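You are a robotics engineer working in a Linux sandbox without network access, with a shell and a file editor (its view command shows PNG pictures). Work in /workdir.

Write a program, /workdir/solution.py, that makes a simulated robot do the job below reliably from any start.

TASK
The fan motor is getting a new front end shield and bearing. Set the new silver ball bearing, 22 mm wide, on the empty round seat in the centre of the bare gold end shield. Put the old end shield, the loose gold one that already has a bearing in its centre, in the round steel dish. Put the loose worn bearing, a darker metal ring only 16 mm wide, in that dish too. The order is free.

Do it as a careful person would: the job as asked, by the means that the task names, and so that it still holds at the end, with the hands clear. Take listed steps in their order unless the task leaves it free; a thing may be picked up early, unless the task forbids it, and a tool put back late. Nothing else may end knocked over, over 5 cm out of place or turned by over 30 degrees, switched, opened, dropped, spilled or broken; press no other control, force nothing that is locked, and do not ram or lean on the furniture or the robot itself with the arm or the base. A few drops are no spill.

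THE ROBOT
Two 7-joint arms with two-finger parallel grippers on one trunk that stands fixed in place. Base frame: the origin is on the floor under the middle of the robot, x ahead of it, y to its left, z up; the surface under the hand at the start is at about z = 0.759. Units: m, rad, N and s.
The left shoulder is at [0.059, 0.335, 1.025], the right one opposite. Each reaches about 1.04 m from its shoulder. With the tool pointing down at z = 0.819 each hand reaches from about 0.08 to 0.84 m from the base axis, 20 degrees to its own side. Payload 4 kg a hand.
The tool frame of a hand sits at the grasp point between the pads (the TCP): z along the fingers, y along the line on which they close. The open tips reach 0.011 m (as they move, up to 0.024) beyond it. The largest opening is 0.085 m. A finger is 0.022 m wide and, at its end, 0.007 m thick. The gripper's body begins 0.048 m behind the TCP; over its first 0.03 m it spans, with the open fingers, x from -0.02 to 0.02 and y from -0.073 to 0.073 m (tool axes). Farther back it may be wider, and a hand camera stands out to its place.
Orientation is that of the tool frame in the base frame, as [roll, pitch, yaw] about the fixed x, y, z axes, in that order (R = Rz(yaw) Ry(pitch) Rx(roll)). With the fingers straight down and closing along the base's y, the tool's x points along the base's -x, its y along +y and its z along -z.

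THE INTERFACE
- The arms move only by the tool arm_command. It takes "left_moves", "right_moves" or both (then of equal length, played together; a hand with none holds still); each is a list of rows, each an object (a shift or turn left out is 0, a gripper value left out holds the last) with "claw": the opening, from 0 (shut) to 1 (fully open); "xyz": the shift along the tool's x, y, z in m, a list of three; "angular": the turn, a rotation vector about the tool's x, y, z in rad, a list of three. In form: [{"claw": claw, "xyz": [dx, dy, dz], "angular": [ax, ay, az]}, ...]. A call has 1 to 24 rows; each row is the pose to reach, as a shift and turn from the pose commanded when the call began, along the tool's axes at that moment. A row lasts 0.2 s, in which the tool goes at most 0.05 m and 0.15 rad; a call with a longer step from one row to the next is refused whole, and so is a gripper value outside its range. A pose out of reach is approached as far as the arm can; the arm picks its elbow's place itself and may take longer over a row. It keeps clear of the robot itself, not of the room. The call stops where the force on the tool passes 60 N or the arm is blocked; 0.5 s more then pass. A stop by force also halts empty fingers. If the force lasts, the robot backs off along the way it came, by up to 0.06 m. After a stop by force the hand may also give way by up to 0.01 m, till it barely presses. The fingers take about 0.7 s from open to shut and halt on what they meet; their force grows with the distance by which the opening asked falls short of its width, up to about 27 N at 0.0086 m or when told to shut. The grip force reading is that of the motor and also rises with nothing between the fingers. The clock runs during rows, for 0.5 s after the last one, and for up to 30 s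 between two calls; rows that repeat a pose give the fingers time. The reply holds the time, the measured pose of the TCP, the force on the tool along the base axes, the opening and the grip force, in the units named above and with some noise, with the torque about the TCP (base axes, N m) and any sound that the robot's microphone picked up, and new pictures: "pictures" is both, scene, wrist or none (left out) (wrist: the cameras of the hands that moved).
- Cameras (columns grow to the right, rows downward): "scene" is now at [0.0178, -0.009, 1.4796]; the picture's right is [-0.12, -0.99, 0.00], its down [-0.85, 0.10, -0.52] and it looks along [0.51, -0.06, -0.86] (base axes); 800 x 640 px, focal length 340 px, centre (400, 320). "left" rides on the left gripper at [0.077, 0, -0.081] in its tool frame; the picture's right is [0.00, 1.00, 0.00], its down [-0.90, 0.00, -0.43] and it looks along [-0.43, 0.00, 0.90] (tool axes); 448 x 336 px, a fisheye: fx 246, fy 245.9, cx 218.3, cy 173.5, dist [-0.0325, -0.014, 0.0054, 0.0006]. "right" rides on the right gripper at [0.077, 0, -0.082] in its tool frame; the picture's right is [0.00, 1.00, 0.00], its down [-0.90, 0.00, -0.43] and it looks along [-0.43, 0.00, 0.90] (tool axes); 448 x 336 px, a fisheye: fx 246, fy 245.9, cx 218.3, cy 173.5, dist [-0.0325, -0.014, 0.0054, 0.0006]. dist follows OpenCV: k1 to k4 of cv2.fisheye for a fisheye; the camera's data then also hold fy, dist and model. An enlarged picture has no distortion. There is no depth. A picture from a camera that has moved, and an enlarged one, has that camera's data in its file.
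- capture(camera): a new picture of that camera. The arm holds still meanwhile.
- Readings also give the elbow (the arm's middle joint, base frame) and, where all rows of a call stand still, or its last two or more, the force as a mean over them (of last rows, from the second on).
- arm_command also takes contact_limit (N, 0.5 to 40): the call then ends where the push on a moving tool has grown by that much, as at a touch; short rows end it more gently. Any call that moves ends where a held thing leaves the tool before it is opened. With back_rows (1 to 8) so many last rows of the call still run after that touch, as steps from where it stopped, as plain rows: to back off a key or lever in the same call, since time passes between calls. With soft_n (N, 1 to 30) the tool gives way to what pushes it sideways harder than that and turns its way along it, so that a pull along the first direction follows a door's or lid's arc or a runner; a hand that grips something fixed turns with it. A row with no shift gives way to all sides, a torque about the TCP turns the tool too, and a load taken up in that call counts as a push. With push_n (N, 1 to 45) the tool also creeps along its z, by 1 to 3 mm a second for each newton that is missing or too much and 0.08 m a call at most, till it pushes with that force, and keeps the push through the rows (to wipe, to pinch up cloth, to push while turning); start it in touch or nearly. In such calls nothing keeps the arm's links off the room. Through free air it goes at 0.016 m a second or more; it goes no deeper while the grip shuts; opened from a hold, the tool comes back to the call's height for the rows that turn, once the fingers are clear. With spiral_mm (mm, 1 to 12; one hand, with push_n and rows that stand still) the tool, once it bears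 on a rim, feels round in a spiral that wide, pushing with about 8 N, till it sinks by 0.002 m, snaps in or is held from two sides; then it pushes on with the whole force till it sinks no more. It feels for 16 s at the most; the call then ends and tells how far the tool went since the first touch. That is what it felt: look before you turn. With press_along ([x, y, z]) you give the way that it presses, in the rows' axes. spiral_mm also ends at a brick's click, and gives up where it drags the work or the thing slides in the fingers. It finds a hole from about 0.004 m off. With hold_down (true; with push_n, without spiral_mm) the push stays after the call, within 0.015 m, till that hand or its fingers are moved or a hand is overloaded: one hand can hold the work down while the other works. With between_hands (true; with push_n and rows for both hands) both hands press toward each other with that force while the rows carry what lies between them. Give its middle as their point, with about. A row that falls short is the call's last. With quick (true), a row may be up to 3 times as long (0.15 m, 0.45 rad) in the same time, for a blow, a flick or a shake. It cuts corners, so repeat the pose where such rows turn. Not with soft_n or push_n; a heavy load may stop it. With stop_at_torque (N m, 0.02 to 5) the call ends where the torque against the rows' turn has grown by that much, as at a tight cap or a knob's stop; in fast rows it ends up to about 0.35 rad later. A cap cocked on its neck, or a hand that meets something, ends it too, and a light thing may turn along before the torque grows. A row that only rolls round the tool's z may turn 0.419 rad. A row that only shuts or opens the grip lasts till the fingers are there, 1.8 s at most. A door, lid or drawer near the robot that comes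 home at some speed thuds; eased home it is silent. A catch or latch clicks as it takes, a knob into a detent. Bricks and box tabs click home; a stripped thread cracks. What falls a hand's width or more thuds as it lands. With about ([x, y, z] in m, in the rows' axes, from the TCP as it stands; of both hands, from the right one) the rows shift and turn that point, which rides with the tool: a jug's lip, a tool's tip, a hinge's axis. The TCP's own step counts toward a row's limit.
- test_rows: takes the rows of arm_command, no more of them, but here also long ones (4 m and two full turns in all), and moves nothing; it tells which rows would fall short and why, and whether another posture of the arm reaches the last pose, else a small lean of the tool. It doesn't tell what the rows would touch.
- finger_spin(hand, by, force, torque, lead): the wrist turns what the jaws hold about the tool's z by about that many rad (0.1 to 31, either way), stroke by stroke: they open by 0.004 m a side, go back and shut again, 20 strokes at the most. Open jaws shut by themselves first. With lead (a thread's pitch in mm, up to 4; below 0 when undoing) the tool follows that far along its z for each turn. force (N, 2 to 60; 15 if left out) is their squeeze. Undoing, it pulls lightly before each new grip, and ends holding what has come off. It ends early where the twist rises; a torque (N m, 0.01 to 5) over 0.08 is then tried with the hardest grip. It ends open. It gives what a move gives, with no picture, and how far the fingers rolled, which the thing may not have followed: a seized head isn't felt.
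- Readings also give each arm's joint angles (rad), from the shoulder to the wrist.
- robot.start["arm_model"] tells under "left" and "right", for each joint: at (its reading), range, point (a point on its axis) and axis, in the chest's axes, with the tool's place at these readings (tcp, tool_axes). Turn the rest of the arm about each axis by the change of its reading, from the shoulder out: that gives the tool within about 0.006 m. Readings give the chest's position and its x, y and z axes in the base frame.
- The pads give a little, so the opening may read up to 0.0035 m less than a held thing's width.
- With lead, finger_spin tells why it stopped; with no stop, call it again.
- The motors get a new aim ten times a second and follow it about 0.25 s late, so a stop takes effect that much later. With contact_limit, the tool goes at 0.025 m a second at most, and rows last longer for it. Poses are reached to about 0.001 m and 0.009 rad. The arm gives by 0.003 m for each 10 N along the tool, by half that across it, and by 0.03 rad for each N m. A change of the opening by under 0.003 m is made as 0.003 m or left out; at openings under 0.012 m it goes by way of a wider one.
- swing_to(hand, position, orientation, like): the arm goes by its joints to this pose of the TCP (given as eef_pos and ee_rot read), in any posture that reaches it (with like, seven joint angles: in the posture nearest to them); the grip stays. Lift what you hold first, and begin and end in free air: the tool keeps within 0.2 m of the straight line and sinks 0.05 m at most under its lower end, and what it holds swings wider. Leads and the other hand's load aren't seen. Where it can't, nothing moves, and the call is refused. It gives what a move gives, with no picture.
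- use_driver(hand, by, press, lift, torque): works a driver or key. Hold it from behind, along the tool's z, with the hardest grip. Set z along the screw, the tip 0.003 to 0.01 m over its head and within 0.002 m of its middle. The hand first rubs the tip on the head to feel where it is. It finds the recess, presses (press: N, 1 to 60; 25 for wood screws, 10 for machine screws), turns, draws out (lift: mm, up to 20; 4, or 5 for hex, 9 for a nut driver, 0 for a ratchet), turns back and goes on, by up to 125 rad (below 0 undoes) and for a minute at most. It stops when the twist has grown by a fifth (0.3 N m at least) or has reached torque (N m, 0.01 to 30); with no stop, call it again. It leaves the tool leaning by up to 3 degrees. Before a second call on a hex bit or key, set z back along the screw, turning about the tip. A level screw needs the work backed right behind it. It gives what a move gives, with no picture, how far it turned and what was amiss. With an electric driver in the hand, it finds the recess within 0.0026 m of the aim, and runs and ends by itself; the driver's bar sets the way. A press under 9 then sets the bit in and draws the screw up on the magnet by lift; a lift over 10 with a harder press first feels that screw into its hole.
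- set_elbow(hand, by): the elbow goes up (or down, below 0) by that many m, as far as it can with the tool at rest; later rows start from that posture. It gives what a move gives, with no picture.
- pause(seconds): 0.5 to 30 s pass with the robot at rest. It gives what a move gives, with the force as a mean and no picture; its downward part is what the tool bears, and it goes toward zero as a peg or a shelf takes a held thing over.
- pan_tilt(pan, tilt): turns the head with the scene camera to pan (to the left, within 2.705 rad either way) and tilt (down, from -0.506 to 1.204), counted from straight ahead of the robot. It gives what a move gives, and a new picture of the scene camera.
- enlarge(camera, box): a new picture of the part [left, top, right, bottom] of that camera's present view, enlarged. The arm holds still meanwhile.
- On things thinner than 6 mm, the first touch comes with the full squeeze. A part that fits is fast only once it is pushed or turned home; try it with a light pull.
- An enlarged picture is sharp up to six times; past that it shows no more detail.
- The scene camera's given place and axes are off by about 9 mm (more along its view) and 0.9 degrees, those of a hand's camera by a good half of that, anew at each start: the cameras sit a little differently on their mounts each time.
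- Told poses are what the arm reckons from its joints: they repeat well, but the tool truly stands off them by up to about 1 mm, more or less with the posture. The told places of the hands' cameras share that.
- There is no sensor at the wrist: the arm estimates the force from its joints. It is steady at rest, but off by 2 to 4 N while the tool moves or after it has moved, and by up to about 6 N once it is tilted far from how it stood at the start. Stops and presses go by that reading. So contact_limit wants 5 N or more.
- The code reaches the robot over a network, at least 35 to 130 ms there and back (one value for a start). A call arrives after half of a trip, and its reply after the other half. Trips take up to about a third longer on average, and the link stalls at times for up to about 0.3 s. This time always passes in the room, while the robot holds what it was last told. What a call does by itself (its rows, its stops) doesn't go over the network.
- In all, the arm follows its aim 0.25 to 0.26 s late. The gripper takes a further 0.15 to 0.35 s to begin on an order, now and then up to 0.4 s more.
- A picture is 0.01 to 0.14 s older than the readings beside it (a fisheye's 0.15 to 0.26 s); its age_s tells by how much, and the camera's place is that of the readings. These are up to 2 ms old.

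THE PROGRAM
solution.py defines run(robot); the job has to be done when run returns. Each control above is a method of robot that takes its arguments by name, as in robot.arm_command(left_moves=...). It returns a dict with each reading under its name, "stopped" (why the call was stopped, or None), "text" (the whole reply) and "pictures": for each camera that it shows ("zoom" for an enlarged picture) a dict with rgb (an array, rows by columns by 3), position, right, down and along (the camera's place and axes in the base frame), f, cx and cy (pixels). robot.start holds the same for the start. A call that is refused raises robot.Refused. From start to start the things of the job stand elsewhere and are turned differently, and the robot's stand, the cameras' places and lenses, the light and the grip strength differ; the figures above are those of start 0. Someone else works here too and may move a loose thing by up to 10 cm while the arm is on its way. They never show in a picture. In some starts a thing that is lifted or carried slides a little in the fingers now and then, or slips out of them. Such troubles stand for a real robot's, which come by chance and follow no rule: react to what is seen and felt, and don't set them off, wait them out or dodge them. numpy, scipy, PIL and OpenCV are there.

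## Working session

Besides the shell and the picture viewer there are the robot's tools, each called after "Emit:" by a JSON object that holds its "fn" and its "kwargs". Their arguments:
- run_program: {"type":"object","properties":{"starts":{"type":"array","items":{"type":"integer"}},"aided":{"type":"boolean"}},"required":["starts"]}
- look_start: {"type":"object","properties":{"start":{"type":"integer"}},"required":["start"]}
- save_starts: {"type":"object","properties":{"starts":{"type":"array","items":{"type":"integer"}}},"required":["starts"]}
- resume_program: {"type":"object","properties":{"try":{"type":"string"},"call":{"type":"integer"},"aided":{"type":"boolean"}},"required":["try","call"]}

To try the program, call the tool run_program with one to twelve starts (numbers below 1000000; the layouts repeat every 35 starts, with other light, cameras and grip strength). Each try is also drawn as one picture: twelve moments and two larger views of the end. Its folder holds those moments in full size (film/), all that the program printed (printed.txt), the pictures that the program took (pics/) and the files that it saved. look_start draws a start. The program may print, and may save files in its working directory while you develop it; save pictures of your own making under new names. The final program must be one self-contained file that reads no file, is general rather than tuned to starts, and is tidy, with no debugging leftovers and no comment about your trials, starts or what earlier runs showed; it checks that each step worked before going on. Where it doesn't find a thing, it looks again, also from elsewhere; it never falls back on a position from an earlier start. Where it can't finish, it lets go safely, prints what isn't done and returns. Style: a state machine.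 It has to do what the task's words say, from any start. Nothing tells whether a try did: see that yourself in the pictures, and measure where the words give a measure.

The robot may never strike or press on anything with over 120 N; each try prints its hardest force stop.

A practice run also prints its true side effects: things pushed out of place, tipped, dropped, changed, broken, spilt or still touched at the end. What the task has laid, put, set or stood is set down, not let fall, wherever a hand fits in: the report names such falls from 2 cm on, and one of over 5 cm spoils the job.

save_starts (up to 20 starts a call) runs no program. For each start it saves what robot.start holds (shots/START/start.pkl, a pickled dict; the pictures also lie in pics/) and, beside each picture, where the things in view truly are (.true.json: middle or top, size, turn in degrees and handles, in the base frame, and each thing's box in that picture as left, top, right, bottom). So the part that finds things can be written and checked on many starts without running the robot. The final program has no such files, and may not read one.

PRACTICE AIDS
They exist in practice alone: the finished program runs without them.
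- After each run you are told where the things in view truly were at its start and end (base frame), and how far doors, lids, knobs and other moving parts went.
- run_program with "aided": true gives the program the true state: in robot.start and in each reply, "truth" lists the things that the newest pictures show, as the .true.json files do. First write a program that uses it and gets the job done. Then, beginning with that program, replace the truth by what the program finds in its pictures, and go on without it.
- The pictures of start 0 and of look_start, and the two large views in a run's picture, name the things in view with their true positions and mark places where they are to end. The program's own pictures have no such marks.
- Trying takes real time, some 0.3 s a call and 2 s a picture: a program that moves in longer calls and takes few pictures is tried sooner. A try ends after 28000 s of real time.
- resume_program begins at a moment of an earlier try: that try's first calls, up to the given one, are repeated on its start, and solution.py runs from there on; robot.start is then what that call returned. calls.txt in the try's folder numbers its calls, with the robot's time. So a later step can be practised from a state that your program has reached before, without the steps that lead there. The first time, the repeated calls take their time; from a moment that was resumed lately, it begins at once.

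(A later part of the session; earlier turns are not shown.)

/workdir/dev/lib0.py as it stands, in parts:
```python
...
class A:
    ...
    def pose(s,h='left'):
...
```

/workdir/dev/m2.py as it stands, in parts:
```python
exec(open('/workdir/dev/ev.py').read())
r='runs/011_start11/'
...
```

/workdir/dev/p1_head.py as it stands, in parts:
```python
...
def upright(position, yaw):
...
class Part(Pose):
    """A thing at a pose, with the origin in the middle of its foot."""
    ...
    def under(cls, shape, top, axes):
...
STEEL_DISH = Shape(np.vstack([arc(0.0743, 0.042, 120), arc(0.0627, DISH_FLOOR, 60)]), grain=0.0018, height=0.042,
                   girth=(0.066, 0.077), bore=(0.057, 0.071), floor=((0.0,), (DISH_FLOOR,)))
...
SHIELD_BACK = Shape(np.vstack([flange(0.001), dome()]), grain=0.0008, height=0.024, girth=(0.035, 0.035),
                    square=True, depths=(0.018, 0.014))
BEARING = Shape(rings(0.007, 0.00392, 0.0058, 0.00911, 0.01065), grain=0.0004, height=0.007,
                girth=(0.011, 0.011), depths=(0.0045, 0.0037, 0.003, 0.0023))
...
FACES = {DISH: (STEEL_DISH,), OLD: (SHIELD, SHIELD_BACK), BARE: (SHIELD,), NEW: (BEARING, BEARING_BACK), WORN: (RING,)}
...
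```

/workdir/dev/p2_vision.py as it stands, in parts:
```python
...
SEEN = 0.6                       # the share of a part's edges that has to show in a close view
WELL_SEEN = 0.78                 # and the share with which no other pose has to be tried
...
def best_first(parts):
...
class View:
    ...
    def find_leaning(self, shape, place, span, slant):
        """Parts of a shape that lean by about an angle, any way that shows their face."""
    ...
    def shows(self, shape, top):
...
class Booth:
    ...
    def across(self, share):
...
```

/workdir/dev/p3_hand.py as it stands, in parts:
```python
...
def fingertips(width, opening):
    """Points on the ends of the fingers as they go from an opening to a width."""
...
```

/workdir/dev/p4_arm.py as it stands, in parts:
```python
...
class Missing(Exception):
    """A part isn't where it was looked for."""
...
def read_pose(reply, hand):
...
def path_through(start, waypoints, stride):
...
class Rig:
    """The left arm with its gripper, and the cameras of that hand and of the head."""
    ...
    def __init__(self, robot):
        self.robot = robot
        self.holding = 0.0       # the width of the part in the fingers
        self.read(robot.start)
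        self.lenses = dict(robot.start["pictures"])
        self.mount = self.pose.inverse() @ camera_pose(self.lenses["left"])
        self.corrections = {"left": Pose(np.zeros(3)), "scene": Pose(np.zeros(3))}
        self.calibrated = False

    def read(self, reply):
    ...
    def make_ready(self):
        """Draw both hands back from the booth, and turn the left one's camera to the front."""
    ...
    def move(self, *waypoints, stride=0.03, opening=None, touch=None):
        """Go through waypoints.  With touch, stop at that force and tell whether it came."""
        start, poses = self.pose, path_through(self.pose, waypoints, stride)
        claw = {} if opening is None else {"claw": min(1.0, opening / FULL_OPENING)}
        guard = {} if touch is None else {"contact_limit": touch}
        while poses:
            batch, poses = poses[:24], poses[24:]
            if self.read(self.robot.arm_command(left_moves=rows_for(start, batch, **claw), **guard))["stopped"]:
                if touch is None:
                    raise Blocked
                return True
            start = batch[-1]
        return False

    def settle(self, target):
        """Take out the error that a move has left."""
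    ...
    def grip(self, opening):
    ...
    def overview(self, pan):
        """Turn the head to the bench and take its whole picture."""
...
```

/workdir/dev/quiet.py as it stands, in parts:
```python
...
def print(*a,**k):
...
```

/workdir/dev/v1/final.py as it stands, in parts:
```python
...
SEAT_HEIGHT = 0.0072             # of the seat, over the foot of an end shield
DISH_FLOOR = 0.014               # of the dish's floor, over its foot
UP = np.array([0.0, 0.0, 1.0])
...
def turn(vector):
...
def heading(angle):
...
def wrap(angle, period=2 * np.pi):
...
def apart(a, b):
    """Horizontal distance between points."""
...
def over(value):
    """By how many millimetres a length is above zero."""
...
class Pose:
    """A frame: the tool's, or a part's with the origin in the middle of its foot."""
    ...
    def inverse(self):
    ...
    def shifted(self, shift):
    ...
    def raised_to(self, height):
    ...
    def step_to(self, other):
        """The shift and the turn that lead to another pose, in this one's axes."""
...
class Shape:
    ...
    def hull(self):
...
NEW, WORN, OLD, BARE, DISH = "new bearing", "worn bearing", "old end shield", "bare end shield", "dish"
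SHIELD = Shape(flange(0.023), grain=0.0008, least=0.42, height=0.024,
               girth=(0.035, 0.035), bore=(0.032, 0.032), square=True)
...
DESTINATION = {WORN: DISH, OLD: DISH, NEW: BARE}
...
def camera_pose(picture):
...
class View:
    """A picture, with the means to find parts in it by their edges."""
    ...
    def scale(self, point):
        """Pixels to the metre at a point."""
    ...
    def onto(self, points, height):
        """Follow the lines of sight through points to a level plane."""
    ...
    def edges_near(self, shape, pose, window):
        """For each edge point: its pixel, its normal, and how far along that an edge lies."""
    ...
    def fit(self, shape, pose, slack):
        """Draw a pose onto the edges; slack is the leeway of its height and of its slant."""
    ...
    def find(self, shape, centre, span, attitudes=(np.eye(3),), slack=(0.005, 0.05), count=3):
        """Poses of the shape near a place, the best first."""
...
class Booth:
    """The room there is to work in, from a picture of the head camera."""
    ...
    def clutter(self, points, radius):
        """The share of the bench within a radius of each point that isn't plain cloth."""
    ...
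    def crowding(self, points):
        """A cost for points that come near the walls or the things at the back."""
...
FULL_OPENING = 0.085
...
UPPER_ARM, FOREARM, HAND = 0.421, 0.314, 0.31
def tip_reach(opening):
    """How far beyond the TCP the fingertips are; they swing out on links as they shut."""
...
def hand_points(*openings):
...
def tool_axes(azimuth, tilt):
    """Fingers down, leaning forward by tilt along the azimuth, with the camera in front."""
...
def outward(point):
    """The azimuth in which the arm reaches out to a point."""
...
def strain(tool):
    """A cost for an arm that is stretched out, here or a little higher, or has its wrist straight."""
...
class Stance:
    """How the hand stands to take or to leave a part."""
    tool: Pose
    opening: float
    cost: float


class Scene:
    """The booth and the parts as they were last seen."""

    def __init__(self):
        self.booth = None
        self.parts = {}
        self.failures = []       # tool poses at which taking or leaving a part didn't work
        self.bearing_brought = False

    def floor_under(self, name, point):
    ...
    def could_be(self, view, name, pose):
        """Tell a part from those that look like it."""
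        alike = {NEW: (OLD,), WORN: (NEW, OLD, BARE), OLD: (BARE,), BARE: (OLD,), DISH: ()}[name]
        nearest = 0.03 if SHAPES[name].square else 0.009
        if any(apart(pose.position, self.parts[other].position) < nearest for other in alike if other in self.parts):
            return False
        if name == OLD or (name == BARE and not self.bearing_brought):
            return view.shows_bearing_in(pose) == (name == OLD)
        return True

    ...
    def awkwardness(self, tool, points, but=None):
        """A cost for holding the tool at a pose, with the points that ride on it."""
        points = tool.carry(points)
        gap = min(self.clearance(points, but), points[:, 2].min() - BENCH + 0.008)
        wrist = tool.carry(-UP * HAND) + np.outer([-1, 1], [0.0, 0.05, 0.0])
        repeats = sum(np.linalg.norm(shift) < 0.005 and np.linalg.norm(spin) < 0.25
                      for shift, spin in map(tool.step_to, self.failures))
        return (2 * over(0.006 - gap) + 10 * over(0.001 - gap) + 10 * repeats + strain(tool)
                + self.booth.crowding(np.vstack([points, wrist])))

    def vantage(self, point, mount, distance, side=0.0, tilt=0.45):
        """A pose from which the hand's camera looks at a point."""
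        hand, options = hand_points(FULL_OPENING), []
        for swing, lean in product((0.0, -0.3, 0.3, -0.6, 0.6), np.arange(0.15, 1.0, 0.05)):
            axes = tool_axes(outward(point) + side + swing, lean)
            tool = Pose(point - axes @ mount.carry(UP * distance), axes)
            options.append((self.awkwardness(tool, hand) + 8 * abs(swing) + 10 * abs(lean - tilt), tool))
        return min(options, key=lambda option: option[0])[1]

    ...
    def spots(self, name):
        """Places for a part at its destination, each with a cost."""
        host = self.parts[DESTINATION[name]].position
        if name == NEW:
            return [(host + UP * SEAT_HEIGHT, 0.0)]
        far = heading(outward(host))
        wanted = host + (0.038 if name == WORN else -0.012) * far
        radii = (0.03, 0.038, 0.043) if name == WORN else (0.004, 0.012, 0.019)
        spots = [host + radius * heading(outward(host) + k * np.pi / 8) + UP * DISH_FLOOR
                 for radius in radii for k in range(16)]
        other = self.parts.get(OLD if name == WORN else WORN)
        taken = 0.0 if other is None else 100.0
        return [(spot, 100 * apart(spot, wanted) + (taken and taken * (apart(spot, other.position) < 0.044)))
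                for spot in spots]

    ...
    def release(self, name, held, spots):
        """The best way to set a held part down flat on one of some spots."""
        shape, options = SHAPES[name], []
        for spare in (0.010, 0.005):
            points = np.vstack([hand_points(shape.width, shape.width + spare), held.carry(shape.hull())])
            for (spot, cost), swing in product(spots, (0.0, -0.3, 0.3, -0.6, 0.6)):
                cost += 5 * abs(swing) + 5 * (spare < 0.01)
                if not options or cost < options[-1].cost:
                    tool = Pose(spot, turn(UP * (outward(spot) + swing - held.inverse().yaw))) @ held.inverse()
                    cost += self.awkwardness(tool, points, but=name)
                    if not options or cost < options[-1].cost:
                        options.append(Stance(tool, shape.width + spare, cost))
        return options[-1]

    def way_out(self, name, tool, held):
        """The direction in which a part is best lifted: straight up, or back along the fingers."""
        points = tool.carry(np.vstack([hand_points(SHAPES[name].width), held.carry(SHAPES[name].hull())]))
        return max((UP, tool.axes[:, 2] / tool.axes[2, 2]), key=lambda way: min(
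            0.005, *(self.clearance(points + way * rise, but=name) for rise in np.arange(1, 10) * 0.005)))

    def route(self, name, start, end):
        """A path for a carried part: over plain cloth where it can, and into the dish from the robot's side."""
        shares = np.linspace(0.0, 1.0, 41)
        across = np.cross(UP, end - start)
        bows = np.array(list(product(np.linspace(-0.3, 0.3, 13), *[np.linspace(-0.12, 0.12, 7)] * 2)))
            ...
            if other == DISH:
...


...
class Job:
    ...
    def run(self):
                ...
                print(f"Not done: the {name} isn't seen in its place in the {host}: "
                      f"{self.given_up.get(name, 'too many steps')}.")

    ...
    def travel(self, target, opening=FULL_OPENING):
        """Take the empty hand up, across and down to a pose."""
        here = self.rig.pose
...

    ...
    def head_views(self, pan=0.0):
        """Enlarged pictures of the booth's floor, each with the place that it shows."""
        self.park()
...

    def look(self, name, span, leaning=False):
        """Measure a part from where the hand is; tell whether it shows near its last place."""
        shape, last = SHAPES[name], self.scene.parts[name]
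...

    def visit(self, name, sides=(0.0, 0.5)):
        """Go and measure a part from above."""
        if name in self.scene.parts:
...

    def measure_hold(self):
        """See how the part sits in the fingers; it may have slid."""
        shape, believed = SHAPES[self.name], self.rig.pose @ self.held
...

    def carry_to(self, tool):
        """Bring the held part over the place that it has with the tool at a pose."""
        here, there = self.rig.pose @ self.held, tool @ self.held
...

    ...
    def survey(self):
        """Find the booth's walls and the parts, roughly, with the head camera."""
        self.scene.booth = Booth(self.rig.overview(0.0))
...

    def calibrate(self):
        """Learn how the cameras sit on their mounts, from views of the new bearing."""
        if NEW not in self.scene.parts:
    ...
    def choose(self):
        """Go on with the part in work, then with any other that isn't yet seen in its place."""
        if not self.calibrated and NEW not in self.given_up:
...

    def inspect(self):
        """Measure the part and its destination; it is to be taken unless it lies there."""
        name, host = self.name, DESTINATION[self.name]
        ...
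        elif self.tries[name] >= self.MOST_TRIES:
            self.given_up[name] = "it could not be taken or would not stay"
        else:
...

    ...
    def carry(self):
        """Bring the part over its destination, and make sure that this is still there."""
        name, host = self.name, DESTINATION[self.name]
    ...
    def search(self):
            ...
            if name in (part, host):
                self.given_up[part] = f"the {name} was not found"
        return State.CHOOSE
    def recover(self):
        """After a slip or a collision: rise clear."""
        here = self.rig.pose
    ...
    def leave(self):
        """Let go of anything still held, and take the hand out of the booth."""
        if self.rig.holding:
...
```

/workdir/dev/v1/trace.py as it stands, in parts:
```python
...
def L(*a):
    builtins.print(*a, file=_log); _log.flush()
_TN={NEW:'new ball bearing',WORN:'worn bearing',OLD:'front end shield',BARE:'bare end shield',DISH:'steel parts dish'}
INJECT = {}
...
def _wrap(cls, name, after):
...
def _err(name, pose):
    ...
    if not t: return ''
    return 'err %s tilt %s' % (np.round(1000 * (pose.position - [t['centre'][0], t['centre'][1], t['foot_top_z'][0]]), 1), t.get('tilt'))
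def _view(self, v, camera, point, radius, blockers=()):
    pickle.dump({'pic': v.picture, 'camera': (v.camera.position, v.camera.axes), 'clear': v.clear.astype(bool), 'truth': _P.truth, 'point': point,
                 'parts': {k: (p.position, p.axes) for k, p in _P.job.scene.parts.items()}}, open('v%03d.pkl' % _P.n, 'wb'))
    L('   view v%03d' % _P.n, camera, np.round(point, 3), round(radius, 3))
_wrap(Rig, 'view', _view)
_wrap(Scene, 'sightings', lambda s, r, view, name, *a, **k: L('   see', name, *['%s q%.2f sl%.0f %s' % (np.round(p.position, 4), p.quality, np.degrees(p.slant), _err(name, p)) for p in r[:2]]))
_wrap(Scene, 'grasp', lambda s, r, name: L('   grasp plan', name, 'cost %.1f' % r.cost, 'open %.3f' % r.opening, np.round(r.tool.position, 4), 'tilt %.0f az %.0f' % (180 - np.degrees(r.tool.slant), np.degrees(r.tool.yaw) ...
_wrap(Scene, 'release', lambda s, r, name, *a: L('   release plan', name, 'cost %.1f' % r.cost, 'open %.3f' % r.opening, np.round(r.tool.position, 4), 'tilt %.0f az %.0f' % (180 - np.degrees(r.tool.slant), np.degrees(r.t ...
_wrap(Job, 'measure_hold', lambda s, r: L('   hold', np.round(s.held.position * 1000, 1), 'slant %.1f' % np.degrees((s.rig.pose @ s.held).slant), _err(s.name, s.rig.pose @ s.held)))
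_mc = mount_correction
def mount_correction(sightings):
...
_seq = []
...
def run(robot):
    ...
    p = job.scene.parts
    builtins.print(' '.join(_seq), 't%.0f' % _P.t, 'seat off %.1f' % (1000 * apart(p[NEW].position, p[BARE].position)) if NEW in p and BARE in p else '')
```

```bash
cd /workdir; cat > dev/p5_scene.py <<'E'
# ------------------------------------------------------------- what is known

LEDGES = (0.0, SEAT_HEIGHT, DISH_FLOOR, SHIELD.height, STEEL_DISH.height)  # where a part may lie, over the bench
ANY_HEIGHT = (-0.024, -0.012, 0.0, 0.012, 0.024)  # and seem to lie, to a camera whose place isn't known well
SLANTS = (0.25, 0.5, 0.75, 1.0, 1.57)


class Scene:
    """The booth and the parts as they were last seen."""

    def __init__(self):
        self.booth = None
        self.parts = {}
        self.handled = set()     # parts that the hand has been at; they may lie any way

    def note(self, name, part):
        self.parts[name] = part
        if name not in self.handled:
            self.booth.back = max(self.booth.back, part.position[0] + 0.02)

    def others(self, name):
        return [part for other, part in self.parts.items() if other != name]

    def is_near(self, name, point, distance):
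        return name in self.parts and apart(point, self.parts[name].position) < distance

    def ground(self, name, points):
        """The height of the floor that a part would have under it at each point."""
        hosts = [host for host in self.others(name) if host.shape.bore[0] > FACES[name][0].girth[0]]
        return np.max([np.full(points.shape[:-1], BENCH), *(host.ground(points) for host in hosts)], axis=0)

    def clearance(self, name, points):
        """How far some points are from all parts but one."""
        return min((part.clearance(points) for part in self.others(name) if apart(points[0], part.position) < 0.25),
                   default=1.0)

    def at_rest(self, view, name, part):
        """The part lying flat on what is under it, unless the picture speaks against that."""
        top = view.onto(part.top, self.ground(name, part.position) + part.shape.height)
        flat = view.fit(Part.under(part.shape, top, upright(top, part.yaw).axes), (1e-5, 1e-4))
        return flat if flat.quality > part.quality - 0.1 else part

    def could_be(self, view, name, part):
        """Tell a part from those that look like it."""
        if name in (OLD, BARE):
            if self.handled & {OLD, NEW} and self.is_near(BARE if name == OLD else OLD, part.position, 0.03):
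                return False
            if part.shape is SHIELD_BACK or part.slant > 0.15 or (name == BARE and NEW in self.handled):
                return name == OLD and OLD in self.handled or name == BARE and part.slant <= 0.15
            return view.shows(BEARING, part.carry(UP * BEARING.height)) == (name == OLD)
        if name in (NEW, WORN):
            if self.is_near(OLD, part.position, 0.005) and OLD in self.handled:
                return False
            if name not in self.handled and view.shows(SHIELD, part.position + UP * SHIELD.height):
                return False
            return all(view.fit(Part.under(rival, part.top, part.axes), (0.002, 0.02)).quality < part.quality
                       for rival in FACES[WORN if name == NEW else NEW])
        return True

    def candidates(self, view, name, place, span, thorough):
        """Batches of what might be a part near a place, the likelier ways to lie first."""
        handled, last = name in self.handled, self.parts.get(name)
        faces = FACES[name] if handled else FACES[name][:1]
        rises = ANY_HEIGHT if not view.exact else LEDGES if handled else (0.0,)
        if last is not None and last.slant > 0.1:
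            yield view.find(last.shape, last.top, span, (last.axes,), (0.01, 0.1))
        yield [part for shape, rise in product(faces, rises) for part in
               view.find(shape, at_height(place, BENCH + rise + shape.height), span, count=2 + int(span / 0.05))]
        for slant in SLANTS if handled and thorough else ():
            yield [part for shape, rise in product(faces, (0.0, DISH_FLOOR))
                   for part in view.find_leaning(shape, at_height(place, BENCH + rise), span, slant)]

    def sightings(self, view, name, place, span, least=SEEN, thorough=True):
        """Where a picture shows a part within a span of a place, the best first."""
        kept = []
        for batch in self.candidates(view, name, place, span, thorough):
            rested = [self.at_rest(view, name, part) for part in batch if part.quality > 0.8 * least]
            pool, kept = best_first(kept + rested), []
            for part in pool:
                if (part.quality > least and all(apart(part.top, other.top) > part.shape.radius for other in kept)
                        and self.could_be(view, name, part)):
                    kept.append(part)
            if kept and kept[0].quality > WELL_SEEN:
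                break
        return kept

    def is_in_place(self, name):
        part, host = self.parts[name], self.parts[DESTINATION[name]]
        offset = apart(part.position, host.position)
        if abs(part.position[2] - host.ground(host.position)) > 0.004 or part.slant > 0.1:
            return False
        if name == NEW:
            return offset < 0.0015
        if name == OLD:
            return offset < 0.032 and not self.is_near(WORN, part.position, 0.036)
        leaves_room = offset > 0.027 or self.is_near(OLD, host.position, 0.032)
        return offset < 0.047 and leaves_room


# --------------------------------------------------------------------- plans

HOPELESS = 1000.0                # the cost of a pose that the hand can't take


@dataclass
class Stance:
    """How the hand stands to take or to leave a part."""
    tool: Pose
    width: float                 # of what comes between the fingers
    opening: float
    cost: float


def cheapest(stances, *surcharges):
    """The stance that costs least; a surcharge is worked out only while it can matter."""
    best = None
    for stance in sorted(stances, key=lambda stance: stance.cost):
        for surcharge in surcharges:
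            if best is None or stance.cost < min(best.cost, HOPELESS):
                stance.cost += surcharge(stance)
        if best is None or stance.cost < best.cost:
            best = stance
    return best


@lru_cache(maxsize=None)
def holds(shape):
    """Stances in a part's own frame: across the whole of it or, with an open shield, astride its wall."""
    spares = ((0.015, 0.0), (0.010, 5.0)) if shape.square else ((0.014, 0.0), (0.008, 3.0), (0.005, 7.0))
    grips = [(0.0, 2 * shape.girth[0], spare, cost) for spare, cost in spares]
    if shape is SHIELD:
        grips += [(side, 0.005, 0.018, 15.0) for side in (-0.033, 0.033)]
    part, stances = Part(np.zeros(3), shape=shape), []
    for tilt, shift, (rank, depth), (side, width, spare, cost) in product(
            np.arange(-0.32, 1.0, 0.06), (-0.008, -0.005, 0.0, 0.005, 0.008), enumerate(shape.depths), grips):
        # The end of the pads passes the part's middle at the depth, with that shift from their own middle.
        axes = tool_axes(0.0, tilt)
        tool = Pose(np.array([0.0, side, shape.height - depth]) - axes @ [shift, 0.0, tip_reach(width)], axes)
        lowest = tool.carry(fingertips(width, width))[:, 2].min()
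        if part.clearance(tool.carry(hand_points(width + spare))) > 0.002 and (side == 0.0 or lowest > 0.007):
            cost += 2 * rank + 6 * abs(tilt - 0.2) + 200 * abs(shift + depth * np.sin(tilt) / 2)
            stances.append(Stance(tool, width, width + spare, cost))
    return stances


class Planner:
    """Chooses poses and paths for the hand from what is known."""

    def __init__(self, scene):
        self.scene = scene
        self.failures = []       # tool poses that didn't work

    def awkwardness(self, name, tool, points):
        """A cost for holding the tool at a pose, with the points that ride on it."""
        points = tool.carry(points)
        gap = min(self.scene.clearance(name, points), points[:, 2].min() - BENCH + 0.008)
        wrist = tool.carry(-UP * HAND) + np.outer([-1, 1], [0.0, 0.05, 0.0])
        repeats = sum(np.linalg.norm(shift) < 0.005 and np.linalg.norm(spin) < 0.25
                      for shift, spin in map(tool.step_to, self.failures))
        return (2 * over(0.006 - gap) + 10 * over(0.001 - gap) + HOPELESS * (gap < -0.0015) + 10 * repeats
                + self.scene.booth.crowding(np.vstack([points, wrist])))

    def headroom(self, name, stance):
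        """How high the fingertips are over the floor."""
        tips = stance.tool.carry(fingertips(stance.width, stance.opening))
        return float((tips[:, 2] - self.scene.ground(name, tips)).min())

    def vantage(self, point, mount, distance, side=0.0, tilt=0.45):
        """A pose from which the hand's camera looks at a point."""
        stances = []
        for swing, lean in product((0.0, -0.3, 0.3, -0.6, 0.6), np.arange(0.15, 1.0, 0.05)):
            axes = tool_axes(outward(point) + side + swing, lean)
            tool = Pose(point - axes @ mount.carry(UP * distance), axes)
            stances.append(Stance(tool, 0.0, FULL_OPENING, strain(tool) + 8 * abs(swing) + 10 * abs(lean - tilt)))
        return cheapest(stances, lambda stance: self.awkwardness(None, stance.tool, hand_points(FULL_OPENING))).tool

    def grasp(self, name):
        """The best way to take a part that also lets the hand set it down at its destination, if there is one."""
        part, spot = self.scene.parts[name], min(self.spots(name), key=lambda spot: spot[1])[0]
        straight = outward(part.position) - part.yaw
        swings = wrap(np.arange(4) * np.pi / 2 - straight) if part.shape.square else np.arange(-9, 10) * 0.2
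        stances = []
        for hold in holds(part.shape):
            end = replace(hold, tool=upright(spot, outward(spot)) @ hold.tool)
            cost = hold.cost + 0.5 * (min(strain(end.tool), 60.0) + 3 * over(0.001 - self.headroom(name, end)))
            cost += 0.5 * min(self.awkwardness(name, end.tool, hand_points(hold.width + 0.006)), 60.0)
            stances += [replace(hold, tool=part @ upright(np.zeros(3), straight + swing) @ hold.tool,
                                cost=cost + 5 * abs(swing)) for swing in swings if abs(swing) < 2.0]
        best = cheapest(stances, lambda stance: strain(stance.tool) + HOPELESS * (strain(stance.tool) > 40),
                        lambda stance: 15 * over(0.001 - self.headroom(name, stance)),
                        lambda stance: self.awkwardness(name, stance.tool, hand_points(stance.opening)))
        return best if best.cost < HOPELESS else None

    def spots(self, name):
        """Places for a part at its destination, each with a cost."""
        host = self.scene.parts[DESTINATION[name]]
        middle = at_height(host.position, host.ground(host.position))
        if name == NEW:
            return [(middle, 0.0)]
        # The bearing goes to the far side of the dish, and leaves the near side to the shield.
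        mate, offset, radii = ((OLD, 0.038, (0.03, 0.038, 0.043)) if name == WORN else
                               (WORN, -0.012, (0.004, 0.012, 0.019)))
        wanted = middle + offset * heading(outward(middle))
        spots = [middle + radius * heading(outward(middle) + k * np.pi / 8) for radius in radii for k in range(16)]
        return [(spot, 100 * apart(spot, wanted) + 100 * self.scene.is_near(mate, spot, 0.044)) for spot in spots]

    def free_spots(self, name, origin):
        """Places where a part can be laid aside, each with a cost; best where it was taken from."""
        offsets = np.arange(-8, 9) * 0.02
        spots = at_height(origin, BENCH) + [[x, y, 0.0] for x, y in product(offsets, offsets)]
        reach = FACES[name][0].radius + 0.02
        costs = 10 + 100 * self.scene.booth.clutter(spots[None], reach)[0] + 30 * apart(spots, origin)
        for other in self.scene.others(name):
            costs += 200 * (apart(spots, other.position) < other.shape.radius + reach)
        return [(at_height(origin, self.scene.ground(name, origin)), 0.0), *zip(spots, costs)]

    def release(self, name, held, width, spots):
        """The best way to set a held part down flat on one of some spots."""
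        hold, load = held.inverse(), held.hull()
        stances = [Stance(upright(spot, outward(spot) + swing - hold.yaw) @ hold, width, round(width + spare, 4),
                          cost + 5 * abs(swing) + 5 * (spare < 0.01))
                   for (spot, cost), swing, spare in product(spots, (0.0, -0.3, 0.3, -0.6, 0.6), (0.010, 0.005))]
        best = cheapest(stances, lambda stance: strain(stance.tool),
                        lambda stance: self.awkwardness(name, stance.tool, np.vstack([hand_points(stance.opening), load])))
        return replace(best, tool=best.tool.shifted(UP * max(0.0, -self.headroom(name, best))))

    def way_out(self, name, stance, held):
        """The direction in which a part is best lifted: straight up, or back along the fingers."""
        points = stance.tool.carry(np.vstack([hand_points(stance.width), held.hull()]))
        return max((UP, stance.tool.axes[:, 2] / stance.tool.axes[2, 2]), key=lambda way: min(
            0.005, *(self.scene.clearance(name, points + way * rise) for rise in np.arange(1, 10) * 0.005)))

    def level(self, name, path):
        """The height for a carried part's foot: just over the things along a path."""
        reach = FACES[name][0].radius + 0.03
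        tops = [other.top[2] for other in self.scene.others(name)
                if apart(path, other.position).min() < other.shape.radius + reach]
        return max([BENCH + SHIELD.height, *tops]) + 0.013

    def route(self, name, start, end):
        """A path for a carried part: over plain cloth where it can, and into the dish from the robot's side."""
        shares = np.linspace(0.0, 1.0, 41)
        bows = np.array(list(product(np.linspace(-0.3, 0.3, 13), *[np.linspace(-0.12, 0.12, 7)] * 2)))
        sways = bows @ np.sin(np.pi * np.outer([1, 2, 3], shares))
        paths = start + shares[:, None] * (end - start) + sways[..., None] * np.cross(UP, end - start)
        radius = FACES[name][0].radius + 0.015
        risk = 1.0 + 8 * self.scene.booth.clutter(paths, radius)
        risk += 200 * np.maximum(0.0, paths[..., 0] - max(start[0], end[0]))
        for other in self.scene.others(name):
            distance = apart(paths, other.position)
            nearness = np.clip((other.shape.radius + radius + 0.02 - distance) / 0.03, 0.0, 1.0)
            if other.shape is STEEL_DISH:
                behind = (paths - other.position) @ heading(outward(other.position)) / (distance + 1e-9)
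                nearness *= (distance > 0.06) * (1 + behind)
            risk += 8 * nearness
        return paths[(risk[:, 1:] * apart(paths[:, 1:], paths[:, :-1])).sum(1).argmin()]


E
cat > dev/p6_job.py <<'E'
# --------------------------------------------------------- the state machine

class State(Enum):
    PREPARE = auto()
    SURVEY = auto()
    CALIBRATE = auto()
    CHOOSE = auto()
    INSPECT = auto()
    GRASP = auto()
    CARRY = auto()
    SET_DOWN = auto()
    LAY_ASIDE = auto()
    SEARCH = auto()
    RECOVER = auto()
    LEAVE = auto()
    END = auto()


class Job:
    MOST_STEPS = 150
    MOST_TRIES = 10              # to take one part
    MOST_SEARCHES = 5            # for one part
    MOST_MISSES = 3              # of the floor under a held part
    CRUISE = BENCH + 0.085       # the empty hand travels with its TCP at least this high

    def __init__(self, robot):
        self.robot = robot
        self.rig = Rig(robot)
        self.scene = Scene()
        self.planner = Planner(self.scene)
        self.name = None         # the part in work
        self.held = None         # that part in the tool frame
        self.origin = None       # where it was taken from
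        self.misses = 0          # how often it has not come to rest since
        self.wanted = None       # the part that is missing
        self.checked = set()     # parts seen in their places since the hand last moved one
        self.given_up = {}       # parts, and why; likewise
        self.tries, self.searches = Counter(), Counter()

    def run(self):
        state = State.PREPARE
        for step in range(self.MOST_STEPS + 10):
            if step >= self.MOST_STEPS:
                state = State.LEAVE
            try:
                state = getattr(self, state.name.lower())()
            except Missing as missing:
                self.wanted = missing.args[0]
                state = State.LAY_ASIDE if self.rig.holding else State.SEARCH
            except Dropped:
                self.scene.note(self.name, Part(at_height(self.load().position, BENCH), shape=self.held.shape))
                state = State.RECOVER
            except (Blocked, self.robot.Refused):
                self.planner.failures.append(self.rig.aim)
                state = State.RECOVER if self.scene.booth else State.SURVEY
            if state is State.END:
                break
        for name, host in DESTINATION.items():
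            if name not in self.checked:
                reason = self.given_up.get(name, "too many steps")
                print(f"Not done: the {name} isn't seen in its place in the {host}: {reason}.")

    # Moving and looking

    def load(self):
        """The held part in the base frame."""
        return self.rig.pose @ self.held

    def doorway(self):
        return replace(Rig.PARKED, position=np.array([Rig.PARKED.position[0], self.scene.booth.left - 0.22, 0.99]))

    def travel(self, target, opening=FULL_OPENING):
        """Take the empty hand up, across and down to a pose."""
        here = self.rig.pose
        if apart(here.position, Rig.PARKED.position) < 0.03:
            here = self.doorway()
        level = max(here.position[2], target.position[2], self.CRUISE)
        self.rig.move(here.raised_to(level), target.raised_to(level), target, opening=opening)

    def park(self):
        if apart(self.rig.pose.position, Rig.PARKED.position) > 0.03:
            self.travel(self.doorway())
            self.rig.move(Rig.PARKED)

    def head_views(self, pan):
        """Enlarged pictures of the booth's floor, each with the place that it shows."""
        self.park()
        self.rig.overview(pan)
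        places = [np.array([0.72, self.scene.booth.across(share), BENCH]) for share in (0.27, 0.73)]
        return [(self.rig.view("scene", place, 0.22), place) for place in places]

    def look(self, name, span):
        """Measure a part from where the hand is; tell whether it shows near its last place."""
        last = self.scene.parts[name]
        view = self.rig.view("left", last.top, last.shape.radius + span, [self.load().hull()] if self.rig.holding else [])
        seen = self.scene.sightings(view, name, last.position, span)
        if seen:
            self.scene.note(name, seen[0])
        return bool(seen)

    def visit(self, name, sides=(0.0, 0.6)):
        """Go and measure a part from above."""
        last = self.scene.parts.get(name)
        for side in sides if last else ():
            self.travel(self.planner.vantage(last.top, self.rig.mount, 0.2 + 0.4 * last.shape.radius, side))
            if self.look(name, 0.04 if last.quality else 0.07):
                return
        raise Missing(name)

    def measure_hold(self):
        """See how the part sits in the fingers; it may have slid."""
        load, slack = self.load(), (0.005, 0.1)
        view = self.rig.view("left", load.top, load.shape.radius + 0.012)
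        seen = [view.fit(load, slack)]
        if seen[0].quality < WELL_SEEN:
            pivoted = [turn(angle * self.rig.pose.axes[:, 1]) @ load.axes for angle in (-0.4, -0.2, 0.0, 0.2, 0.4)]
            seen = best_first(seen + view.find(load.shape, load.top, 0.012, pivoted, slack, count=2))
        if seen[0].quality > 0.8 * SEEN:
            self.held = self.rig.pose.inverse() @ seen[0]

    def lift(self, toward, way=UP):
        """Raise the part, or the fingers that left it, over the things on the line to a point."""
        level = self.planner.level(self.name, np.linspace(self.load().position, toward, 20))
        self.rig.move(self.rig.pose.shifted(way * max(0.01, level - self.load().hull()[:, 2].min())), stride=0.012)

    def carry_to(self, tool):
        """Bring the held part over the place that it has with the tool at a pose."""
        here, there = self.load(), tool @ self.held
        path = self.planner.route(self.name, here.position, at_height(there.position, here.position[2]))
        path[:, 2] = max(self.planner.level(self.name, path), here.position[2] - 0.002)
        count = int(np.clip(apart(here.position, there.position) / 0.017, 1, 20))
        spin = here.step_to(there)[1]
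        stations = [Pose(path[round(k * (len(path) - 1) / count)], here.axes @ turn(spin * k / count))
                    for k in range(1, count + 1)]
        self.rig.move(*(station @ self.held.inverse() for station in stations))

    def put_on(self, spots):
        """Lower the part by feel onto one of some spots, and let go if it comes to rest where it should."""
        self.measure_hold()
        stance = self.planner.release(self.name, self.held, self.rig.holding, spots)
        self.carry_to(stance.tool)
        near = stance.tool.shifted(0.008 * UP)
        touched = self.rig.move(near, stride=0.005, touch=8)
        if not touched:
            self.rig.settle(near)
            touched = self.rig.move(stance.tool.shifted(-0.012 * UP), stride=0.002, touch=6)
        rests = touched and abs(self.rig.pose.position[2] - stance.tool.position[2]) < 0.004
        if rests or self.misses >= 2 * self.MOST_MISSES:
            self.scene.note(self.name, self.load())
            self.rig.holding = 0.0
            self.rig.grip(stance.opening)
        else:
            self.misses += 1
            self.planner.failures.append(stance.tool)
        self.lift(self.load().position)

    # The states; each returns the next one

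    def prepare(self):
        self.rig.make_ready()
        return State.SURVEY

    def survey(self):
        """Find the booth's walls and the parts, roughly, with the head camera."""
        self.scene.booth = Booth(self.rig.overview(0.0), back=0.7)
        views = self.head_views(0.0)
        for name in FACES:
            seen = best_first(part for view, place in views
                              for part in self.scene.sightings(view, name, place, 0.22, least=0.4))
            if seen:
                top = views[0][0].onto(seen[0].top, BENCH + seen[0].shape.height)
                self.scene.note(name, replace(seen[0], position=at_height(top, BENCH), axes=np.eye(3)))
        return State.CALIBRATE

    def calibrate(self):
        """Learn how the cameras sit on their mounts, from views of the new bearing."""
        if NEW not in self.scene.parts:
            raise Missing(NEW)
        rough, sightings = self.scene.parts[NEW], []
        for distance, side, tilt in ((0.27, 0.0, 0.25), (0.17, 0.6, 0.25), (0.17, -0.6, 0.25), (0.17, 0.0, 0.55)):
            top, span = self.scene.parts[NEW].top, 0.025 if sightings else 0.05
            self.travel(self.planner.vantage(top, self.rig.mount, distance, side, tilt))
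            view = self.rig.view("left", top, BEARING.radius + span)
            seen = best_first(part for rise in ANY_HEIGHT
                              for part in view.find(BEARING, top + UP * rise, span, slack=(0.03, 1e-4)))
            if not seen or seen[0].quality < SEEN or not self.scene.could_be(view, NEW, seen[0]):
                raise Missing(NEW)
            sightings.append((camera_pose(view.picture), view.camera.inverse().carry(seen[0].top)))
            correction, top, misfit = mount_correction(sightings)
            if misfit > 0.0006:
                raise Missing(NEW)
            self.rig.corrections["left"] = correction
            self.scene.parts[NEW] = replace(seen[0], position=at_height(top, BENCH))
        self.rig.calibrated = True
        shift = (self.scene.parts[NEW].position - rough.position) * [1, 1, 0]
        if np.linalg.norm(shift) < 0.04:
            self.rig.corrections["scene"] = Pose(shift @ camera_pose(self.rig.lenses["scene"]).axes)
            head = View(self.rig.lenses["scene"], self.rig.corrections["scene"])
            self.scene.booth = Booth(head, self.scene.booth.back + shift[0])
            for name in set(self.scene.parts) - {NEW}:
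                self.scene.parts[name] = self.scene.parts[name].shifted(shift)
        return State.CHOOSE

    def choose(self):
        """Go on with the part in work, then with any other that isn't yet seen in its place."""
        if not self.rig.calibrated and self.searches[NEW] <= self.MOST_SEARCHES and NEW not in self.given_up:
            return State.CALIBRATE
        for name in (self.name, *DESTINATION):
            if name and name not in self.checked and name not in self.given_up:
                self.name = name
                return State.INSPECT
        return State.LEAVE

    def inspect(self):
        """Measure the part and its destination; it is to be taken unless it lies there."""
        name, parts = self.name, self.scene.parts
        self.visit(DESTINATION[name])
        host = parts[DESTINATION[name]]
        if not (self.scene.is_near(name, host.position, host.shape.bore[0]) and self.look(name, 0.025)):
            self.visit(name)
        if self.scene.is_in_place(name):
            self.checked.add(name)
        elif self.tries[name] >= self.MOST_TRIES:
            self.given_up[name] = "it could not be taken or would not stay"
        else:
            return State.GRASP
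        return State.CHOOSE

    def grasp(self):
        """Come down along the fingers, look again just short of the part, and take it."""
        name, before = self.name, self.scene.parts[self.name]
        stance = self.planner.grasp(name)
        if stance is None:
            self.given_up[name] = "there is no room to take it"
            return State.CHOOSE
        self.tries[name] += 1
        back = stance.tool.axes[:, 2] / stance.tool.axes[2, 2]
        self.travel(stance.tool.shifted(0.06 * back), stance.opening)
        touched = self.rig.move(stance.tool.shifted((before.shape.height + 0.006) * back), stride=0.005, touch=8)
        if not touched:
            if not self.look(name, 0.012) or apart(self.scene.parts[name].top, before.top) > 0.005:
                self.rig.move(stance.tool.shifted(0.06 * back))
                return State.INSPECT
            stance.tool = stance.tool.shifted(self.scene.parts[name].top - before.top)
            touched = self.rig.move(stance.tool, stride=0.003, touch=8)
        self.scene.handled.add(name)
        if not touched:
            self.rig.settle(stance.tool)
            self.rig.grip(0.0)
            if abs(self.rig.width - stance.width) < 0.004:
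                return self.take_up(stance)
            self.rig.grip(stance.opening)
        self.planner.failures.append(stance.tool)
        self.rig.move(self.rig.pose.shifted(0.06 * back), stride=0.015)
        return State.INSPECT

    def take_up(self, stance):
        part = self.scene.parts[self.name]
        self.held, self.origin, self.misses = stance.tool.inverse() @ part, part.position, 0
        self.rig.holding = stance.width
        self.checked.clear()
        self.given_up.clear()
        self.lift(self.scene.parts[DESTINATION[self.name]].position, self.planner.way_out(self.name, stance, self.held))
        return State.CARRY

    def carry(self):
        """Bring the part over its destination, and make sure that this is still there."""
        name, host = self.name, DESTINATION[self.name]
        self.carry_to(self.planner.release(name, self.held, self.rig.holding, self.planner.spots(name)).tool)
        before = self.scene.parts[host].position
        if not (self.look(host, 0.02) or self.look(host, 0.12)):
            raise Missing(host)
        return State.SET_DOWN if self.scene.is_near(host, before, 0.01) else State.CARRY

    def set_down(self):
        self.put_on(self.planner.spots(self.name))
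        if not self.rig.holding:
            return State.CHOOSE
        return State.CARRY if self.misses < self.MOST_MISSES else State.LAY_ASIDE

    def lay_aside(self):
        """Free the hand, so that it can look at everything anew."""
        self.put_on(self.planner.free_spots(self.name, self.origin))
        if self.rig.holding:
            return State.LAY_ASIDE
        self.name = None
        return State.CHOOSE

    def search_views(self, name, last):
        """Pictures from more and more places, each with the place and the span that it shows."""
        around = [] if last is None else [last.position + [x, y, 0.0] for x, y in product((0.05, -0.05), repeat=2)]
        sweep = [np.array([x, self.scene.booth.across(share), BENCH])
                 for x, share in product((0.55, 0.7, 0.85, 0.42), (0.14, 0.38, 0.62, 0.86))]
        for places, pan in ((around, 0.0), (sweep, 0.15)):
            for place in (at_height(place, BENCH) for place in places):
                self.travel(self.planner.vantage(place, self.rig.mount, 0.3))
                yield self.rig.view("left", place, 0.09 + FACES[name][0].radius), place, 0.09
            for view, place in self.head_views(pan):
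                yield view, place, 0.22

    def search(self):
        """Look for a missing part, and check each lead from close by."""
        name = self.wanted
        self.searches[name] += 1
        last = self.scene.parts.pop(name, None)
        for view, place, span in self.search_views(name, last) if self.searches[name] <= self.MOST_SEARCHES else ():
            for lead in self.scene.sightings(view, name, place, span, least=0.45, thorough=view.exact)[:2]:
                self.scene.parts[name] = lead
                try:
                    self.visit(name, sides=(0.0,))
                    return State.CHOOSE
                except Missing:
                    del self.scene.parts[name]
        for part, host in DESTINATION.items():
            if name in (part, host):
                self.given_up[part] = f"the {name} was not found"
        return State.CHOOSE

    def recover(self):
        """After a slip or a collision: rise clear."""
        here = self.rig.pose
        if self.rig.holding:
            self.misses += 1
            self.lift(self.origin)
            return State.LAY_ASIDE
        self.rig.move(here.raised_to(max(here.position[2] + 0.01, self.CRUISE)), stride=0.015)
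        return State.CHOOSE

    def leave(self):
        """Let go of anything still held, and take the hand out of the booth."""
        if self.rig.holding:
            self.lay_aside()
            return State.LEAVE
        self.park()
        return State.END


def run(robot):
    Job(robot).run()
E
python3 - <<'E'
s=open('/workdir/dev/p4_arm.py').read()
s=s.replace('''        self.read(robot.start)
''','''        self.read(robot.start)
        self.aim = self.pose     # of the last move
''')
s=s.replace('''        start, poses = self.pose, path_through(self.pose, waypoints, stride)
''','''        start, poses, self.aim = self.pose, path_through(self.pose, waypoints, stride), waypoints[-1]
''')
open('/workdir/dev/p4_arm.py','w').write(s)
s=open('/workdir/dev/trace.py').read()
s=s.replace("""'parts': {k: (p.position, p.axes) for k, p in _P.job.scene.parts.items()}}""","""'exact': v.exact, 'handled': set(_P.job.scene.handled), 'back': _P.job.scene.booth.back, 'lr': (_P.job.scene.booth.left, _P.job.scene.booth.right),
                 'parts': {k: (p.position, p.axes, FACES[k].index(p.shape), p.quality) for k, p in _P.job.scene.parts.items()}}""")
s=s.replace("'%s q%.2f sl%.0f %s' % (np.round(p.position, 4), p.quality,","'%s q%.2f%s sl%.0f %s' % (np.round(p.position, 4), p.quality, 'B' * FACES[name].index(p.shape),")
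s=s.replace("_wrap(Scene, 'grasp', lambda s, r, name: L('   grasp plan', name, 'cost","_wrap(Planner, 'grasp', lambda s, r, name: L('   grasp plan NONE') if r is None else L('   grasp plan', name, 'w %.3f' % r.width, 'cost")
s=s.replace("_wrap(Scene, 'release'","_wrap(Planner, 'release'")
s=s.replace("'slant %.1f' % np.degrees((s.rig.pose @ s.held).slant),","'q%.2f' % s.held.quality, 'slant %.1f' % np.degrees((s.rig.pose @ s.held).slant),")
s=s.replace("""    return 'err %s tilt %s' % (np.round(1000 * (pose.position - [t['centre'][0], t['centre'][1], t['foot_top_z'][0]]), 1), t.get('tilt'))""",
"""    return 'err %s tilt %s' % (np.round(1000 * (pose.carry(UP * FACES[name][0].height / 2) - [t['centre'][0], t['centre'][1], np.mean(t['foot_top_z'])]), 1), t.get('tilt'))""")
s=s.replace("builtins.print(' '.join(_seq),","builtins.print(' '.join(_seq[:40]),")
open('/workdir/dev/trace.py','w').write(s)
E
cat > dev/ev.py <<'E'
import pickle,glob,time,sys,re
exec(open('/workdir/dev/final.py').read())
TN={NEW:'new ball bearing',WORN:'worn bearing',OLD:'front end shield',BARE:'bare end shield',DISH:'steel parts dish'}
def load(pat): return pickle.load(open(sorted(glob.glob(pat))[0],'rb'))
def foot(t): return np.array([t['centre'][0],t['centre'][1],t['foot_top_z'][0]])
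def mid(t): return np.array([t['centre'][0],t['centre'][1],np.mean(t['foot_top_z'])])
def err(p,t): return np.round(1000*(p.carry(UP*p.shape.height/2)-mid(t)),1)
I=Pose(np.zeros(3))
s=pickle.load(open('/workdir/shots/0/start.pkl','rb'))
MOUNT=read_pose(s,'left').inverse()@camera_pose(s['pictures']['left'])
BOOTH0=View(s['pictures']['scene'],I)
def vload(f,handled=None,exact=None):
    d=load(f); v=View(d['pic'],I); v.camera=Pose(*d['camera']); v.clear=d['clear'].astype(np.float32)
    v.exact=d.get('exact',v.camera.position[2]<1.3) if exact is None else exact
    sc=Scene(); sc.parts={k:Part(p[0],p[1],FACES[k][p[2] if len(p)>2 else 0],p[3] if len(p)>3 else 1.0) for k,p in d['parts'].items()}
    sc.handled=set(d.get('handled',()) if handled is None else handled)
    sc.booth=Booth(BOOTH0,d.get('back',0.86)); sc.booth.left,sc.booth.right=d.get('lr',(0.42,-0.45))
    return v,sc,d
def draw(v,p,im=None):
    if im is None:
        im=v.picture['rgb'].copy(); im[v.clear<0.5]=im[v.clear<0.5]//2+np.uint8([0,50,0])
    if p is None: return im
    tol=max(0.9,0.5*p.shape.grain*v.scale(p.position))
    uv,n,o,f,vis=v.edges_near(p,1.5*tol)
    for q,g in zip(uv,f&(abs(o)<tol)): cv2.circle(im,(int(round(q[0])),int(round(q[1]))),1,(0,255,0) if g else (255,0,0),-1)
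    return im
def grid(ims,cols,size=400):
    ims=[cv2.resize(cv2.copyMakeBorder(i,0,max(i.shape[:2])-i.shape[0],0,max(i.shape[:2])-i.shape[1],0),(size,size),interpolation=cv2.INTER_AREA) for i in ims]
    while len(ims)%cols: ims.append(ims[0]*0)
    cv2.imwrite('/workdir/pics/m.png',np.vstack([np.hstack(ims[i:i+cols]) for i in range(0,len(ims),cols)])[:,:,::-1])
def show(p,name,t=None): return '%s q%.2f%s sl%.0f %s'%(np.round(p.position,4),p.quality,'B'*FACES[name].index(p.shape),np.degrees(p.slant),'' if t is None else 'err %s tilt %s'%(err(p,t),t['tilt']))
def plan(r): return 'NONE' if r is None else 'cost %.1f w %.3f open %.3f %s tilt %.0f az %.0f'%(r.cost,r.width,r.opening,np.round(r.tool.position,4),180-np.degrees(r.tool.slant),np.degrees(r.tool.yaw))
E
dev/build.sh dev
cat > dev/e7.py <<'E'
# survey on all stored head views
exec(open('/workdir/dev/ev.py').read())
cv2.setNumThreads(1)
runs=sorted(glob.glob('runs/01[012]_*'))[int(sys.argv[1])::2]
for r in runs:
    V=[vload(r+'/v00%d.pkl'%k,handled=()) for k in (7,9)]; T={}
    for f in sorted(glob.glob(r+'/v0*.pkl'))[:14][::-1]: T.update(load(f)['truth'])
    sc=V[0][1]; sc.parts={}; out=[]; t0=time.time()
    for name in FACES:
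        seen=best_first(p for v,_,d in V for p in sc.sightings(v,name,d['point'],0.22,least=0.4))
        if seen:
            top=V[0][0].onto(seen[0].top,BENCH+seen[0].shape.height); sc.note(name,replace(seen[0],position=at_height(top,BENCH),axes=np.eye(3)))
            e=1000*apart(top,foot(T[TN[name]])); wrong=[p.quality for p in seen if apart(p.top,foot(T[TN[name]]))>0.05]
            out.append('%s %.2f/%.2f %3.0f%s'%(name[:4],seen[0].quality,max(wrong,default=0),e,'!' if e>40 else ' '))
        else: out.append(name[:4]+' MISSING!     ')
    print(r[5:].ljust(12),'|'.join(out),'%.0fs'%(time.time()-t0),flush=True)
E
(python3 dev/e7.py 0 > /tmp/a.txt 2>&1 & python3 dev/e7.py 1 > /tmp/b.txt 2>&1; wait); cat /tmp/a.txt /tmp/b.txt
```

```text
1186 dev/final.py
Still running in the background as job /tmp/bash_jobs.1000/642cdacb08dd (pid 3365).
```

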